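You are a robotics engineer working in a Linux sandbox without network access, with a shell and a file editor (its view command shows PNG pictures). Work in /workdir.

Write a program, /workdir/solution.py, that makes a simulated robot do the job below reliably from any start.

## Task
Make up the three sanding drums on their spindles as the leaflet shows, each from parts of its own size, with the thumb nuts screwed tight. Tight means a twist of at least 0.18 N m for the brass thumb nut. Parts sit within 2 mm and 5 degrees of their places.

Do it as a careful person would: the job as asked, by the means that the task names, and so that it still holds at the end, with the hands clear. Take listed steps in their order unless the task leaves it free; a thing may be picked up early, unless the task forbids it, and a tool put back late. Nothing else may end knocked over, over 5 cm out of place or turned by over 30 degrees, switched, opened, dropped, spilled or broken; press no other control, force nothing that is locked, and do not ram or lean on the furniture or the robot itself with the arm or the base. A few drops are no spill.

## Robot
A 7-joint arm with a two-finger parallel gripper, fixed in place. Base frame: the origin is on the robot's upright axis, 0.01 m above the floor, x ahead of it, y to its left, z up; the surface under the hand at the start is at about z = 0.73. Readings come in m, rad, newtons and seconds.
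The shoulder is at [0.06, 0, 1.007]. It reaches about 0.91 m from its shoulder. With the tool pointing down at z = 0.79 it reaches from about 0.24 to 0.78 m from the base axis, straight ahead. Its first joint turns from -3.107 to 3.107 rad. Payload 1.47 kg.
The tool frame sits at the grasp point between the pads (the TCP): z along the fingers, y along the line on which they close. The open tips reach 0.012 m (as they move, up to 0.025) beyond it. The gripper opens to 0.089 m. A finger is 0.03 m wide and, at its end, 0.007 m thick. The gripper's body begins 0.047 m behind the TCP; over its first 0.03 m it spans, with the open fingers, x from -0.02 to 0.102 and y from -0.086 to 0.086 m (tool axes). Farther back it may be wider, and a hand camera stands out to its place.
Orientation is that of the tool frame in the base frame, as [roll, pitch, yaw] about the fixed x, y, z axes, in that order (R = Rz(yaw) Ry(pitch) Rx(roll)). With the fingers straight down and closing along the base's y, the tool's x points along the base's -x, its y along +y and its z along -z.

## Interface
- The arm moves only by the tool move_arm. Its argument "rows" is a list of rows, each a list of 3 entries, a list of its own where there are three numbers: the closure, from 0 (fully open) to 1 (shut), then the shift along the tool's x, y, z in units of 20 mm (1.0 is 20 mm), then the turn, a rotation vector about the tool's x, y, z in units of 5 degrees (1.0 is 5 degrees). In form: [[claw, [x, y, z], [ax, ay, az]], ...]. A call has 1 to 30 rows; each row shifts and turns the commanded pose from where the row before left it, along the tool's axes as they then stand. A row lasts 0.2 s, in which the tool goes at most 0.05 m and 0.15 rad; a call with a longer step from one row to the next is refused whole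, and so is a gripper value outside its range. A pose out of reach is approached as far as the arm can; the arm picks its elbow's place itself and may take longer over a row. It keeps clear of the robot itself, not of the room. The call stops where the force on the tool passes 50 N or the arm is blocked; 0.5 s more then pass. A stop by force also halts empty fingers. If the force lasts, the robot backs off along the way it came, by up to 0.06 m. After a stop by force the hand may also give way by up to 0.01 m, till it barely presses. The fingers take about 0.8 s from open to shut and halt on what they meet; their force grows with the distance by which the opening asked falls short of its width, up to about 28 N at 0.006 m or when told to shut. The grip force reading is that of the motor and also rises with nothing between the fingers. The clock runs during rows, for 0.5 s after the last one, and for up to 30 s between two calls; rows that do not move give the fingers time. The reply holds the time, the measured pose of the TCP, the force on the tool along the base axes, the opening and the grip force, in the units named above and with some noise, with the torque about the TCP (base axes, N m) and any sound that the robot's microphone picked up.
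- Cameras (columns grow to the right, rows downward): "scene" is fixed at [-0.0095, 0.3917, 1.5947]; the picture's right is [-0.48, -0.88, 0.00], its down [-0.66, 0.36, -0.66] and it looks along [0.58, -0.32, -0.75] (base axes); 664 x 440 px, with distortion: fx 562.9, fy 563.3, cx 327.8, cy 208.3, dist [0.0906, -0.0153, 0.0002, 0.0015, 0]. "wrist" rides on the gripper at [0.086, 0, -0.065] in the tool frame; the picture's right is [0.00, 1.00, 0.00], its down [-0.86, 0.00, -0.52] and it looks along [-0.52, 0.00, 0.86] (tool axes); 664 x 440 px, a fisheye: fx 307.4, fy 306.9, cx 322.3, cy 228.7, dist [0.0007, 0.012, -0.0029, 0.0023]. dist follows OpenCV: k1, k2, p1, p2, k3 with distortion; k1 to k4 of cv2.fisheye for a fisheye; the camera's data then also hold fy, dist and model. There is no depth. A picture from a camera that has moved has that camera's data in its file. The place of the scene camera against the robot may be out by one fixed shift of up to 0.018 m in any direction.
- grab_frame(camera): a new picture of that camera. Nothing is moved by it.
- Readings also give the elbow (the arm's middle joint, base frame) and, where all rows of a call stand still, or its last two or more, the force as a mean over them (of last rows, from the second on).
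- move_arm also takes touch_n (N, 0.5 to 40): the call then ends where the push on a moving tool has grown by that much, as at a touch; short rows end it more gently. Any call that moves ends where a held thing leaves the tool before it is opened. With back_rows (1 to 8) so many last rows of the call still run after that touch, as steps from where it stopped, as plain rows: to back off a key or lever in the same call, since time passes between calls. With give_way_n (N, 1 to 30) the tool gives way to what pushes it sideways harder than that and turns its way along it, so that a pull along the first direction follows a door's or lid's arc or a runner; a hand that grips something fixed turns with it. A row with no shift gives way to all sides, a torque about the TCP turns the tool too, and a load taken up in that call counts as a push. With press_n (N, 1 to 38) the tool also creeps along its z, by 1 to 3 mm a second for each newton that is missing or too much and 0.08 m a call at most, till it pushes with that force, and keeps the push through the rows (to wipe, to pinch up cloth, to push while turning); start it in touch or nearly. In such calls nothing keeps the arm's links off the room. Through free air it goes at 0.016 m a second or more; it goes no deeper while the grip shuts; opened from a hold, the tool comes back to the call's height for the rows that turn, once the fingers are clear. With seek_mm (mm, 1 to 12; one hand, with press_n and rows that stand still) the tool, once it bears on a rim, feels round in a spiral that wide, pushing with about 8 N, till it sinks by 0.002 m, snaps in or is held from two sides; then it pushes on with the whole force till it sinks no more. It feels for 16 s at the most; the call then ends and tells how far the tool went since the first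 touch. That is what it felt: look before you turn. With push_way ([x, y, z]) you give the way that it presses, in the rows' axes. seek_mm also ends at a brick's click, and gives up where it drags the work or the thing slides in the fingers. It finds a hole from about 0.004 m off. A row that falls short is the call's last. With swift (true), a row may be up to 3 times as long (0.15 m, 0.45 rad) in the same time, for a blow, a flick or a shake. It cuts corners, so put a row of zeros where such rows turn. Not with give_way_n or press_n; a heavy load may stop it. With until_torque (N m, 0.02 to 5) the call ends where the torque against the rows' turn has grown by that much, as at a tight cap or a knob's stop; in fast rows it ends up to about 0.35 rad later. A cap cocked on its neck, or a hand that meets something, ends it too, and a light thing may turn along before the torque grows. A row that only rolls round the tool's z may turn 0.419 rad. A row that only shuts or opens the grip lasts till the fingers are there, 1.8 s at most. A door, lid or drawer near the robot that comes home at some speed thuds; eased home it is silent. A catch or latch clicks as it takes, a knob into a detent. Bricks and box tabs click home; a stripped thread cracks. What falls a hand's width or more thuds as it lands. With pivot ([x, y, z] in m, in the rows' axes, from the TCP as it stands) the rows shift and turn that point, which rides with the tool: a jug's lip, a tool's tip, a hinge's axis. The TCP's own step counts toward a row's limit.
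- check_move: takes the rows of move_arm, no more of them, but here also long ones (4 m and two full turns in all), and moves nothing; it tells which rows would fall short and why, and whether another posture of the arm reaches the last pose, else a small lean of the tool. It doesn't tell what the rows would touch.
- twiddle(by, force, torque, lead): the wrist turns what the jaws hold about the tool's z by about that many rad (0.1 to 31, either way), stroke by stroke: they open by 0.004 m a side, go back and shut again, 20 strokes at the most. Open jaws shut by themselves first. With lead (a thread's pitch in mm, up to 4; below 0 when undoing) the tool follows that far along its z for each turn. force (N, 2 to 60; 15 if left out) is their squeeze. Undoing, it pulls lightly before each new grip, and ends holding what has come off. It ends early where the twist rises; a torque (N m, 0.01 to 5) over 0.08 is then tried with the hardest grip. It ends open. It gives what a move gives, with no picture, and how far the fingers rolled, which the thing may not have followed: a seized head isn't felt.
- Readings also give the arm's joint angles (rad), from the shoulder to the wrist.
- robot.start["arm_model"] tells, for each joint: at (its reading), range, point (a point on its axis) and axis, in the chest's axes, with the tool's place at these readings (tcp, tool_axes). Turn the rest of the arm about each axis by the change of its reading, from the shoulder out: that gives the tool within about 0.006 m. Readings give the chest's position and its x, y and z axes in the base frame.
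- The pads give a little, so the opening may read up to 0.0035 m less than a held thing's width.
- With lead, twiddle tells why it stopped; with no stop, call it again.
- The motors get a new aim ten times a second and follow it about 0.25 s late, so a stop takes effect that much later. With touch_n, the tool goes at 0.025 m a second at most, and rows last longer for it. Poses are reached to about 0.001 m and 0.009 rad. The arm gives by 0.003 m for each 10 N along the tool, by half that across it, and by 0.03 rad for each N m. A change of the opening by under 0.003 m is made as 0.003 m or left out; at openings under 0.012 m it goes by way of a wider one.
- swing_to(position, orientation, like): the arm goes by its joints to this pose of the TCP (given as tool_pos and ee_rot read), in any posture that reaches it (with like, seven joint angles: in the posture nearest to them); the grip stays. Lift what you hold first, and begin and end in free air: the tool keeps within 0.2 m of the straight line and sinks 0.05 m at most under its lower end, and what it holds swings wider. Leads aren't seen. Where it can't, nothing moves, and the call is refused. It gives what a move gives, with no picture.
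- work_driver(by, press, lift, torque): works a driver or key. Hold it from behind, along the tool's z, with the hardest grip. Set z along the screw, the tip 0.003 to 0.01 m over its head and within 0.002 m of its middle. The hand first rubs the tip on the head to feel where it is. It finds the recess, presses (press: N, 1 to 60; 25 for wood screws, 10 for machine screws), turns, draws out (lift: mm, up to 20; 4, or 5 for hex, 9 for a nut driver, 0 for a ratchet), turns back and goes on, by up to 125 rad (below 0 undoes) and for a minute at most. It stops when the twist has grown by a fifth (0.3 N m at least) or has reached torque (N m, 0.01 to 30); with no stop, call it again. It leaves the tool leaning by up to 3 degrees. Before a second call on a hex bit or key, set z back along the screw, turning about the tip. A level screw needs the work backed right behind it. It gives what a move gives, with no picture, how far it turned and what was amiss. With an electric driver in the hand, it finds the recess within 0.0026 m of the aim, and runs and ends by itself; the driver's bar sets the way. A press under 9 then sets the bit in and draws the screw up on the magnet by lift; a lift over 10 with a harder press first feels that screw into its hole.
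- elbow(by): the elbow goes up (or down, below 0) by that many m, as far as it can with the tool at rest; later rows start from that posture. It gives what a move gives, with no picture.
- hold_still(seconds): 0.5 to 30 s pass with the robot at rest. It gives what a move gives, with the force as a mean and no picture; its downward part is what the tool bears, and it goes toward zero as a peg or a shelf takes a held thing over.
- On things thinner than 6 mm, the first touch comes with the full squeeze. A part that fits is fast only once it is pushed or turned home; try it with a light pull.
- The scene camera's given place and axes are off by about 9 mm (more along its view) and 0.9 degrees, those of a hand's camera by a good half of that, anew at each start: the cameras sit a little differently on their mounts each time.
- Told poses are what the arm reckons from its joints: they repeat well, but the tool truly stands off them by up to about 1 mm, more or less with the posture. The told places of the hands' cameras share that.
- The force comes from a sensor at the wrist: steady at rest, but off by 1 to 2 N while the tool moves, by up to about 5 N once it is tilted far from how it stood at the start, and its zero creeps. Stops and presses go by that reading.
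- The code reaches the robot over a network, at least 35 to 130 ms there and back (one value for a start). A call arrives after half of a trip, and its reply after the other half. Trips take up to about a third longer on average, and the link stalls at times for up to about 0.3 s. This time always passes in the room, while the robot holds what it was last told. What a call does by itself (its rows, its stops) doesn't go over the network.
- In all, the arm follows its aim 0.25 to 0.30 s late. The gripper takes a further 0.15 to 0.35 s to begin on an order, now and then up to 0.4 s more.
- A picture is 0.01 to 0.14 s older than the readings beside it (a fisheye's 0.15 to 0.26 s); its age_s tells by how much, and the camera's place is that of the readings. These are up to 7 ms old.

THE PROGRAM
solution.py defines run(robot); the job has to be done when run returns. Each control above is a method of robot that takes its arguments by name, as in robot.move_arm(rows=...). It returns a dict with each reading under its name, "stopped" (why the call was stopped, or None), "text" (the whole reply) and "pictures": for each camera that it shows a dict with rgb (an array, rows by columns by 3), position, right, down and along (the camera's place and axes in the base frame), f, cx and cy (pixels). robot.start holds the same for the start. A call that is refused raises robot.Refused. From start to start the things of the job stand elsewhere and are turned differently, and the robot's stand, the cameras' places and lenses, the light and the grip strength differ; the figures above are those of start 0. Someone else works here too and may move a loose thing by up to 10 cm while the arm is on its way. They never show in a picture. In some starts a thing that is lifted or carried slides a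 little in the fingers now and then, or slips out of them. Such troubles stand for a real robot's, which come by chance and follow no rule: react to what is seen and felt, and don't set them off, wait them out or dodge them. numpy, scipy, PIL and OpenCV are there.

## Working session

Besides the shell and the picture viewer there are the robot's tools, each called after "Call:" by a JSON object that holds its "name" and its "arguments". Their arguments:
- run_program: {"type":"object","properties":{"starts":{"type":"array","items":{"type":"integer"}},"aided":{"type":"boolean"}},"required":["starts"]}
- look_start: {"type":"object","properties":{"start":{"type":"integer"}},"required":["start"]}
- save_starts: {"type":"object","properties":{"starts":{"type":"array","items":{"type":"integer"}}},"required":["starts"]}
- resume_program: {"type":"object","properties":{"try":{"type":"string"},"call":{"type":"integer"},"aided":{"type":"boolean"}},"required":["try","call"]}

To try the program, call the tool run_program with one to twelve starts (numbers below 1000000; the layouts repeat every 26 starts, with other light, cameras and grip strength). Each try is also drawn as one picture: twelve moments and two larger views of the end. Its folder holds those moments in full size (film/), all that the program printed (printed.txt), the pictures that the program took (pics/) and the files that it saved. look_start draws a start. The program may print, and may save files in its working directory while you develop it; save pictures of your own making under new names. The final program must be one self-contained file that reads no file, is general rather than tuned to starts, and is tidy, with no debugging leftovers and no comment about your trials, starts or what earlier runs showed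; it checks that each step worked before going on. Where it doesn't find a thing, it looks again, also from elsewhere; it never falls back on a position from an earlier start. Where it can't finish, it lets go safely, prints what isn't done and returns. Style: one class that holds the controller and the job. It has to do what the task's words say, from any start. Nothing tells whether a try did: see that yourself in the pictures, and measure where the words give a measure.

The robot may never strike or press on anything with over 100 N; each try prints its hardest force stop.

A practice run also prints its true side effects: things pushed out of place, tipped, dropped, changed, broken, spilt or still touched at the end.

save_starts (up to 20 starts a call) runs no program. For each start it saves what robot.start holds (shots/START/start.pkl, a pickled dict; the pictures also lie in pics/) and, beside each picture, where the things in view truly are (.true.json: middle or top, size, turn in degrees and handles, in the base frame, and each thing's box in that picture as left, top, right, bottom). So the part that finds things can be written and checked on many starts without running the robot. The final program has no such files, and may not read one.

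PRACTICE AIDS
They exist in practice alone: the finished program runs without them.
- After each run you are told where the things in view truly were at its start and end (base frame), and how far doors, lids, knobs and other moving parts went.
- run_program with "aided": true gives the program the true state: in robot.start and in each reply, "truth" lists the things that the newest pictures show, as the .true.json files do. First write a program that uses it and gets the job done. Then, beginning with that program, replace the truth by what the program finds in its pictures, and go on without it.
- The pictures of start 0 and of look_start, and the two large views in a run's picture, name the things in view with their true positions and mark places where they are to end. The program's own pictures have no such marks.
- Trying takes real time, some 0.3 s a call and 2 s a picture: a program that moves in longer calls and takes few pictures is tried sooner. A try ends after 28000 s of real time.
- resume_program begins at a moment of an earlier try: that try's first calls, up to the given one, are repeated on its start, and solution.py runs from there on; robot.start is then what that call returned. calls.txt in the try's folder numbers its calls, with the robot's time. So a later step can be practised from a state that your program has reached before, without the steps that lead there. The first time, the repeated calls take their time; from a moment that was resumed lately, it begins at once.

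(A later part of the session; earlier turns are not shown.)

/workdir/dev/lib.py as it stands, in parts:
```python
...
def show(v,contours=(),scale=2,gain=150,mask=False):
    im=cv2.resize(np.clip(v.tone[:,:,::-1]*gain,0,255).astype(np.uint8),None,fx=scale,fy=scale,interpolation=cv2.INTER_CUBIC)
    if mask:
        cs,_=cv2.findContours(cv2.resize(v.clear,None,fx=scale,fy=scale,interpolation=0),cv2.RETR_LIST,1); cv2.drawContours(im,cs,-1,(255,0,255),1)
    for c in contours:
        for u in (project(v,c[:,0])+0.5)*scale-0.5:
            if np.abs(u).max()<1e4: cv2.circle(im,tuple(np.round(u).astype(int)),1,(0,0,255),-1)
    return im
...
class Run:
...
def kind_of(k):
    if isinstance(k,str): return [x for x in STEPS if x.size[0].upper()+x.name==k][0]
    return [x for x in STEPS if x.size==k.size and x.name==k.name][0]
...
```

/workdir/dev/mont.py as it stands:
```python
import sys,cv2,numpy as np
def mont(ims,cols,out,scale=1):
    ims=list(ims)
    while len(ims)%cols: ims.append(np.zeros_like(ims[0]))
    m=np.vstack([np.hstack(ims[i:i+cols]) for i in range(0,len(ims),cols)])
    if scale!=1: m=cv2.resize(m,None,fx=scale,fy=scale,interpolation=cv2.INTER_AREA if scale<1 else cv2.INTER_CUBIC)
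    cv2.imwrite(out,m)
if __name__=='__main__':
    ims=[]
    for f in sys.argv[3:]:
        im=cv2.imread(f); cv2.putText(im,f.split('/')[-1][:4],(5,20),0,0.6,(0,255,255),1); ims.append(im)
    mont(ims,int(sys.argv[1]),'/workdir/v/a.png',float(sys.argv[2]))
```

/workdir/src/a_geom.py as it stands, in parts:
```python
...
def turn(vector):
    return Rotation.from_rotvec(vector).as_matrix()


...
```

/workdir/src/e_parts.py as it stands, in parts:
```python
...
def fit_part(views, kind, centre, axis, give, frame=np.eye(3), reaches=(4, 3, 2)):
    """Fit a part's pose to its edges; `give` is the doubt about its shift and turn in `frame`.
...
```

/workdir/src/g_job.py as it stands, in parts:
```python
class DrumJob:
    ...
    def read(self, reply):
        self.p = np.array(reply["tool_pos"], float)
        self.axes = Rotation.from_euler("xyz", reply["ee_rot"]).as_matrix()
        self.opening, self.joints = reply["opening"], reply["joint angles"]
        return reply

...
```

```bash
cd /workdir && for s in 10 8 15 2; do echo == $s; grep -B2 -A2 "it sank" runs/013_start$s/printed.txt | grep -v "^[0-9]* row\|^--\|^  *$" | sed 's/stopped in row 10: it sank[^[]*/SEEK /' | cut -c1-130 | head -14; done; echo; grep twiddle runs/013_start15/printed.txt | cut -c1-100; grep -B4 -A3 "not threaded Lwasher" runs/013_start8/printed.txt | head -9 | cut -c1-150; echo; grep -A32 -m1 "plan Sdrum" runs/013_start20/printed.txt | cut -c1-190
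```

```text
== 10
  in hand: true-believed [ 0.2 -0.4 -0.1] 0 view 24
   stop 101 move_arm touch [0.5891, 0.082, 0.8564] [-0.4, -0.1, -0.5] 0.0312
   stop 102 move_arm SEEK [0.5881, 0.0812, 0.7858] [-0.4, 0.1, 0.3] 0.0312
  thread_on Sflange True call 103 [-0.6 -0.3  2.2] 27.5
  confirm seated Sflange view 25 call 109 True edges 0.86 colour 0.75 shift [-0.4 -0.5] err [-0.1 -0.5  0.4] open 0.0433
  in hand: true-believed [0.5 0.2 0.1] 0 view 39
   stop 194 move_arm touch [0.5898, 0.0818, 0.8747] [-0.4, 0.2, 0.3] 0.0248
   stop 195 move_arm SEEK [0.5899, 0.0812, 0.8114] [-0.3, 0.1, 0.4] 0.0248
   stop 196 move_arm touch [0.5899, 0.0813, 0.8114] [-0.6, 0.2, 0.7] 0.0248
  thread_on Sdrum True call 196 [ 0.7 -0.6 -0.2] 26.1
  in hand: true-believed [ 0.6  0.1 -0.5] 0 view 44
   stop 227 move_arm touch [0.5995, -0.0077, 0.8745] [-0.4, 0.3, -0.2] 0.0364
   stop 228 move_arm SEEK [0.5985, -0.0084, 0.811] [-0.3, 0.2, 0.5] 0.036
  thread_on Mdrum True call 229 [-0.  -0.7 -0.3] 26.2
== 8
  in hand: true-believed [ 0.3 -0.2  0.7] 0 view 24
   stop 104 move_arm touch [0.6427, 0.1282, 0.864] [0.0, -0.1, -0.5] 0.0308
   stop 105 move_arm SEEK [0.641, 0.1275, 0.7931] [-1.0, -0.5, 0.5] 0.0308
  thread_on Sflange True call 106 [-1.1 -0.4  2.2] 20.9
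  confirm seated Sflange view 25 call 112 True edges 0.76 colour 0.76 shift [-0.2  0.3] err [0.8 0.2 0.3] open 0.0428
  in hand: true-believed [-0.1  0.1  1. ] 0 view 65
   stop 341 move_arm touch [0.6417, 0.128, 0.8628] [0.3, 0.0, -0.3] 0.0284
   stop 342 move_arm SEEK [0.6428, 0.1293, 0.8118] [0.3, 0.3, 0.2] 0.0284
  thread_on Ssleeve True call 343 [ 0.7  1.  -3.4] 7.9
  confirm seated Ssleeve view 66 call 349 True edges 0.62 colour 0.90 shift [-0.1 -0. ] err [-0.1 -0.1  0.3] open 0.0419
  in hand: true-believed [-0.5 -0.1 -0.1] 1 view 70
   stop 372 move_arm touch [0.6444, 0.0374, 0.8622] [0.4, 0.1, -0.3] 0.0409
   stop 373 move_arm SEEK [0.6462, 0.0394, 0.8104] [0.1, 0.4, 0.8] 0.0416
  thread_on Msleeve True call 374 [ 1.9  1.8 -2.5] 8.9
== 15
  in hand: true-believed [ 0.  -0.6  0.1] 0 view 39
   stop 192 move_arm touch [0.6304, 0.0888, 0.8733] [0.0, 0.1, -0.2] 0.0252
   stop 193 move_arm SEEK [0.6256, 0.0856, 0.8002] [0.6, 0.8, -1.1] 0.0248
  thread_on Sdrum True call 194 [-4.4 -3.3 -2.7] 15.6
  confirm seated Sdrum view 40 call 200 True edges 0.73 colour 0.81 shift [-0.4 -0.3] err [ 0.7 -0.4 -0. ] open 0.0372
  in hand: true-believed [-1.5 -1.1  0.3] 0 view 75
   stop 415 move_arm touch [0.6295, 0.089, 0.8431] [1.7, 0.6, -1.0] 0.0204
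   stop 416 move_arm SEEK [0.6303, 0.0895, 0.8349] [-0.4, 0.3, 0.6] 0.0204
  thread_on Swasher True call 417 [ 1.4  1.2 -0.3] 17.9
  confirm seated Swasher view 76 call 423 True edges 0.67 colour 0.74 shift [-0.  -0.2] err [ 1.  -0.2  0.5] open 0.0328
  confirm seated Lnut view 113 call 703 True edges 0.72 colour 0.93 shift [ 0.1 -0.3] err [ 1.1 -0.2  2.8] open 0.0384
unconfirmed pick Lwasher view 83 e 0.79 c 0.07 [ 0.4 -0.6  0.5]
pick failed Lwasher call 459
== 2
  in hand: true-believed [ 0.3 -0.1  0. ] 0 view 21
   stop 80 move_arm touch [0.577, -0.1057, 0.8531] [-0.2, 0.8, -0.5] 0.0308
   stop 81 move_arm SEEK [0.576, -0.1053, 0.781] [0.2, 1.4, 1.2] 0.03
  thread_on Sflange True call 82 [-0.5 -0.1  2.1] 25.5
  confirm seated Sflange view 22 call 88 True edges 0.82 colour 0.76 shift [-0.4  0. ] err [-0.3 -0.1  0.4] open 0.0432
  in hand: true-believed [ 0.1 -0.4  0.7] 0 view 42
   stop 193 move_arm touch [0.5774, -0.1054, 0.8708] [0.0, -0.4, -0.4] 0.0252
   stop 194 move_arm SEEK [0.5753, -0.1056, 0.8073] [0.5, -0.5, 0.5] 0.0252
  thread_on Sdrum True call 195 [ 0.   0.4 -0.2] 25.1
  confirm seated Sdrum view 43 call 201 True edges 0.78 colour 0.66 shift [-0.7 -0. ] err [-0.6 -0.2  0.9] open 0.0372
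  in hand: true-believed [ 0.9 -0.1  0.9] 0 view 57
   stop 286 move_arm touch [0.5776, -0.1052, 0.8514] [-0.1, -0.5, -0.6] 0.0284
   stop 287 move_arm SEEK [0.5771, -0.1046, 0.8069] [-0.3, -0.6, 0.2] 0.0284
  thread_on Ssleeve True call 288 [ 0.8  0.4 -0.6] 12.4

   twiddle 554 19.007 7 None
   twiddle 558 16.057 6 None
   twiddle 562 9.46 7 None
   twiddle 566 10.35 8 None
   twiddle 570 4.712 5 the twist at the wrist rose to the torque asked for
   twiddle 574 6.004 3 None
   twiddle 578 0.297 2 the twist at the wrist rose to the torque asked for
   twiddle 611 19.007 7 None
   twiddle 615 16.406 6 None
   twiddle 619 9.46 7 None
   twiddle 623 7.138 9 None
   twiddle 627 9.093 8 None
   twiddle 631 8.604 7 None
   twiddle 635 15.359 7 None
   twiddle 639 0.297 2 the twist at the wrist rose to the torque asked for
   twiddle 643 6.004 5 None
   twiddle 647 1.571 4 the twist at the wrist rose to the torque asked for
   twiddle 680 19.007 7 None
   twiddle 684 16.581 6 None
   twiddle 688 4.189 7 the arm has no room for the strokes
   twiddle 690 9.529 6 the twist at the wrist rose to the torque asked for
   twiddle 694 6.004 3 None
   twiddle 698 1.257 3 the twist at the wrist rose to the torque asked for
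  pick Lwasher True call 507 [0.435, 0.983, -0.651, 0.869, 0.534, 1.421, 1.37]
  in hand: true-believed [ 0.  -0.4  0.9] 0 view 93
   stop 515 move_arm touch [0.6472, -0.0538, 0.8467] [-4.4, 4.6, 7.0] 0.0367
  thread_on Lwasher False call 515 [0.  3.3 3.8] 3.8
!! not threaded Lwasher call 515
  confirm seated Lwasher view 94 call 521 True edges 1.00 colour 0.98 shift [ 0.5 -0.4] err [-0.3 -0.4  0.3] open 0.058
 plan Snut [ 0.8036 -0.0079  0.7537] [ 0. -0.  1.] r 0.744 side 60 tilt 15->15 gap 10.4 margin 8 square False stretch 0.636 cpu 0.1
  confirm pick Snut view 95 call 525 True edges 0.67 colour 0.93 shift [0.1 0.2] err [-0.3  0.2  2.7] open 0.0409
--

 plan Sdrum [ 0.8119 -0.4026  0.7687] [-0.  0.  1.] r 0.853 side 0 tilt 35->35 gap 20.0 margin 4 square False stretch 0.633 cpu 0.0
  confirm pick Sdrum view 43 call 205 True edges 0.86 colour 0.83 shift [0.2 0.6] err [-0.9  1.  -0.3] open 0.0331
  confirm pick Sdrum view 44 call 208 False edges 0.00 colour 0.00 shift [0. 0.] err [ 76.1 -59.   10.7] open 0.0331
!! unconfirmed pick Sdrum view 44 e 0.00 c 0.00 [ 76.1 -59.   10.7]
  pick Sdrum False call 208 [-0.36, 1.183, -0.267, 0.869, 0.38, 0.511, -0.171]
!! pick failed Sdrum call 208
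!! search Sdrum call 208 view 45
!! found Sdrum moved [-77.  59. -10.] axis [ 0.79 -0.61  0.  ] score 1.32 err (array([-0.8,  0.5,  0.4]), 90)
 plan Sdrum [ 0.7352 -0.3425  0.7584] [ 0.7887 -0.6147  0.    ] r 0.757 side -11 tilt 15->15 gap 20.0 margin 8 square False stretch 0.615 cpu 0.0
  confirm pick Sdrum view 49 call 227 True edges 0.54 colour 0.91 shift [ 1.2 -1.1] err [ 0.4 -0.6  0.4] open 0.0415
  confirm pick Sdrum view 50 call 230 True edges 0.54 colour 0.75 shift [ 0.4 -0.2] err [ 0.1 -0.3  0.4] open 0.0415
  pick Sdrum True call 238 [-0.262, 0.958, -0.398, 0.908, 0.307, 1.068, 0.089]
   stop 241 move_arm touch [0.6022, -0.1756, 0.7796] [-1.3, 0.5, 1.4] 0.024
!! search Sdrum call 242 view 52
!! found Sdrum moved [ 0. -1. -0.] axis [-0.95  0.32  0.  ] score 1.39 err (array([-0.3, -0.2,  0.4]), 90)
 plan Sdrum [ 0.6077 -0.1782  0.7584] [-0.9488  0.316   0.    ] r 0.576 side -0 tilt 0->0 gap 20.0 margin 8 square False stretch 0.500 cpu 0.0
  confirm pick Sdrum view 56 call 261 True edges 0.67 colour 0.92 shift [-0.1 -0.4] err [-0.4 -0.5  0.4] open 0.0415
  confirm pick Sdrum view 57 call 264 True edges 0.77 colour 0.89 shift [0.6 0.1] err [ 0.  -0.4  0.4] open 0.0415
  pick Sdrum True call 272 [0.059, 0.447, -0.449, 1.676, 0.213, 1.073, -0.14]
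   stop 275 move_arm touch [0.6066, -0.1774, 0.7804] [-0.8, 0.4, 0.7] 0.0236
!! search Sdrum call 276 view 59
!! found Sdrum moved [-0. -0. -0.] axis [ 0.95 -0.31  0.  ] score 1.42 err (array([-0.5,  0.4,  0.4]), 90)
 plan Sdrum [ 0.6065 -0.1776  0.7584] [ 0.9502 -0.3117  0.    ] r 0.575 side -0 tilt 0->0 gap 20.0 margin 8 square False stretch 0.499 cpu 0.0
  confirm pick Sdrum view 63 call 295 True edges 0.66 colour 0.90 shift [ 0.5 -0.6] err [-0.  -0.1  0.4] open 0.0415
  confirm pick Sdrum view 64 call 298 True edges 0.76 colour 0.90 shift [-0.2  0.3] err [-0.3  0.2  0.4] open 0.0415
  pick Sdrum True call 306 [0.108, 0.45, -0.504, 1.686, 0.243, 1.066, -0.157]
   stop 309 move_arm touch [0.6073, -0.177, 0.7805] [-0.8, 0.4, 0.3] 0.0236
!! search Sdrum call 310 view 66
!! found Sdrum moved [-1.  1.  0.] axis [-0.95  0.31  0.  ] score 1.42 err (array([-0.4, -0.5,  0.4]), 90)
 plan Sdrum [ 0.6066 -0.1765  0.7584] [-0.9496  0.3135  0.    ] r 0.574 side -0 tilt 0->0 gap 20.0 margin 8 square False stretch 0.499 cpu 0.0
  confirm pick Sdrum view 70 call 329 True edges 0.66 colour 0.91 shift [ 0.1 -0.6] err [-0.3 -1.   0.4] open 0.0413
  confirm pick Sdrum view 71 call 332 True edges 0.77 colour 0.90 shift [0.3 0.2] err [-0.1 -0.8  0.4] open 0.0413
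  pick Sdrum True call 340 [0.168, 0.468, -0.579, 1.677, 0.288, 1.087, -0.188]
```

```bash
cd /workdir && sed -n 200,210p runs/013_start20/calls.txt; ls runs/013_start20/film; python3 - <<'EOF'
exec(open('/workdir/dev/lib.py').read())
R=Run('013_start20'); ims=[]
for i in (43,44,45,46):
    v=R[i]; ims.append(show(v,[],1)); print(v.tool_p,[ (t['centre'],t['tilt'],t['yaw']) for t in v.truth if t['name']=='small rubber drum'])
mont(ims,2,'/workdir/v/a.png')
EOF
```

```text
200 324.3 s hold_still
201 324.3 s grab_frame
202 329.2 s move_arm
203 330.8 s move_arm
204 331.9 s hold_still
205 331.9 s grab_frame
206 336.1 s move_arm
207 337.1 s hold_still
208 337.2 s grab_frame
209 338.6 s move_arm
210 340.2 s move_arm
00_0s.png
01_39s.png
02_67s.png
03_117s.png
04_159s.png
05_223s.png
06_279s.png
07_394s.png
08_491s.png
09_675s.png
10_789s.png
11_919s.png
[ 0.7948 -0.3928  0.9043] [([0.813, -0.403, 0.769], 0, -111.0)]
[ 0.7951 -0.3929  0.8281] [([0.736, -0.343, 0.758], 90, -128.0)]
[ 0.5209 -0.3195  0.9453] [([0.736, -0.343, 0.758], 90, -128.0)]
[ 0.6355 -0.3983  0.9455] [([0.736, -0.343, 0.758], 90, -128.0)]
```

View /workdir/v/a.png

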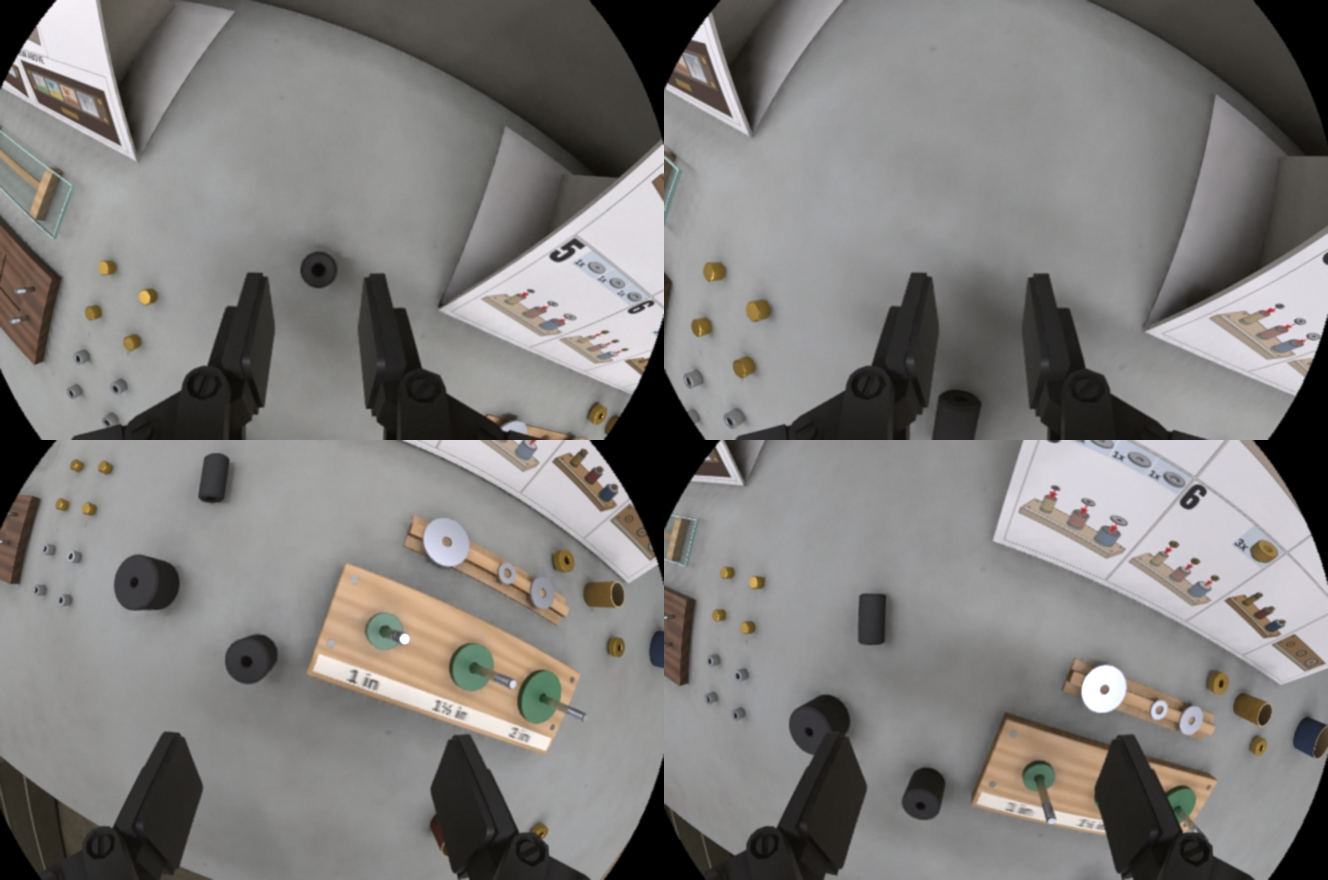

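```bash
cd /workdir && cat >> src/e_parts.py <<'EOF'


def pose_in_hand(view, kind, centre, axis):
    """Where a held part is in the tool frame: as given, unless the picture shows that it has slid."""
    def fit(shift, swing, give, reaches):
        found, pointing, edges = fit_part(
            [view], kind, view.tool_p + view.tool_axes @ (centre + shift), view.tool_axes @ turn([0, swing, 0]) @ axis,
            np.array(give), view.tool_axes, reaches)
        return edges, (found - view.tool_p) @ view.tool_axes * [1, 0, 1], pointing @ view.tool_axes

    unmoved = fit(0, 0, [0.0001, 0.0005, 0.0001, 0, 0, 0], (3, 2))
    starts = [(np.array([d, 0, d]), swing) for d in np.arange(-4, 5) * 0.0016
              for swing in ((-0.3, -0.15, 0, 0.15, 0.3) if kind.h > 0.02 else (-0.2, 0, 0.2))]
    moved = max((fit(*start, [0.002, 0.0005, 0.002, 0, 0.08, 0], (6, 4, 3, 2)) for start in starts), key=lambda f: f[0])
    return unmoved, moved
EOF
cat > dev/t_slip.py <<'EOF'
exec(open('/workdir/dev/lib.py').read())
import collections
S=collections.defaultdict(list); rng=np.random.default_rng(0)
for f in sorted(sum([glob.glob(f'/workdir/runs/{p}/log.pkl') for p in sys.argv[1:]],[])):
    R=Run(f.split('/')[-2])
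    for i,d in enumerate(R.log):
        if d['held'] and d['tag']=='thread_on':
            v=R[i]; k,c,a=v.held; k=kind_of(k)
            u,m=pose_in_hand(v,k,c,a)
            dc=rng.uniform(-0.005,0.005,3)*[1,0,1]; da=rng.uniform(-0.15,0.15)
            u2,m2=pose_in_hand(v,k,c+dc,turn([0,da,0])@a)
            S[k.name].append([u[0],m[0],*((m[1]-c)[[0,2]]*1000),np.degrees(m[2][0]-a[0]),u2[0],m2[0],*((m2[1]-c)[[0,2]]*1000),np.degrees(m2[2][0]-a[0])])
np.set_printoptions(precision=2)
for k,a in S.items():
    a=np.array(a); print(k,len(a),'e0 e1 dx dz tilt | perturbed');print(' mean',a.mean(0));print(' min ',a.min(0));print(' max ',a.max(0))
EOF
time python3 dev/t_slip.py '013*' '012*'
```

```text
flange 27 e0 e1 dx dz tilt | perturbed
 mean [ 0.58  0.75 -0.39  0.16 -1.11  0.16  0.75 -0.39  0.17 -1.14]
 min  [ 0.4   0.68 -1.31 -1.09 -2.96  0.02  0.68 -1.47 -1.09 -2.95]
 max  [0.77 0.84 0.76 1.28 0.48 0.4  0.84 0.77 1.44 0.62]
drum 24 e0 e1 dx dz tilt | perturbed
 mean [ 0.49  0.63 -0.4   0.24  1.31  0.19  0.63 -0.54  0.42  1.32]
 min  [ 0.27  0.48 -1.96 -4.49 -0.86  0.03  0.48 -1.81 -0.62 -0.87]
 max  [ 0.61  0.75  5.3   1.21 10.99  0.53  0.76  0.95  1.19  7.68]
sleeve 18 e0 e1 dx dz tilt | perturbed
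 mean [ 0.72  0.81 -0.19 -0.05  0.78  0.17  0.8  -0.52  0.41  0.11]
 min  [ 0.64  0.7  -1.89 -2.85  0.14  0.08  0.69 -3.78 -0.36 -2.7 ]
 max  [0.79 0.87 3.74 1.48 7.75 0.37 0.9  0.16 6.86 0.57]
washer 12 e0 e1 dx dz tilt | perturbed
 mean [ 0.69  0.78  1.08 -0.77  1.88  0.26  0.79  0.8  -0.61  1.13]
 min  [ 0.29  0.67 -0.43 -2.04 -0.49  0.07  0.71 -1.47 -2.81 -1.15]
 max  [ 0.87  0.88  2.49 -0.    8.75  0.5   0.9   4.01  1.53  2.94]
nut 12 e0 e1 dx dz tilt | perturbed
 mean [ 0.7   0.79  0.9  -0.95 -2.2   0.26  0.79  0.98 -1.01 -2.35]
 min  [ 0.65  0.69 -0.3  -1.5  -3.28  0.05  0.72 -0.33 -2.03 -3.47]
 max  [0.77 0.86 1.54 0.39 0.76 0.68 0.84 1.78 0.43 0.78]
real	0m39.542s
user	0m39.464s
sys	0m0.260s
```

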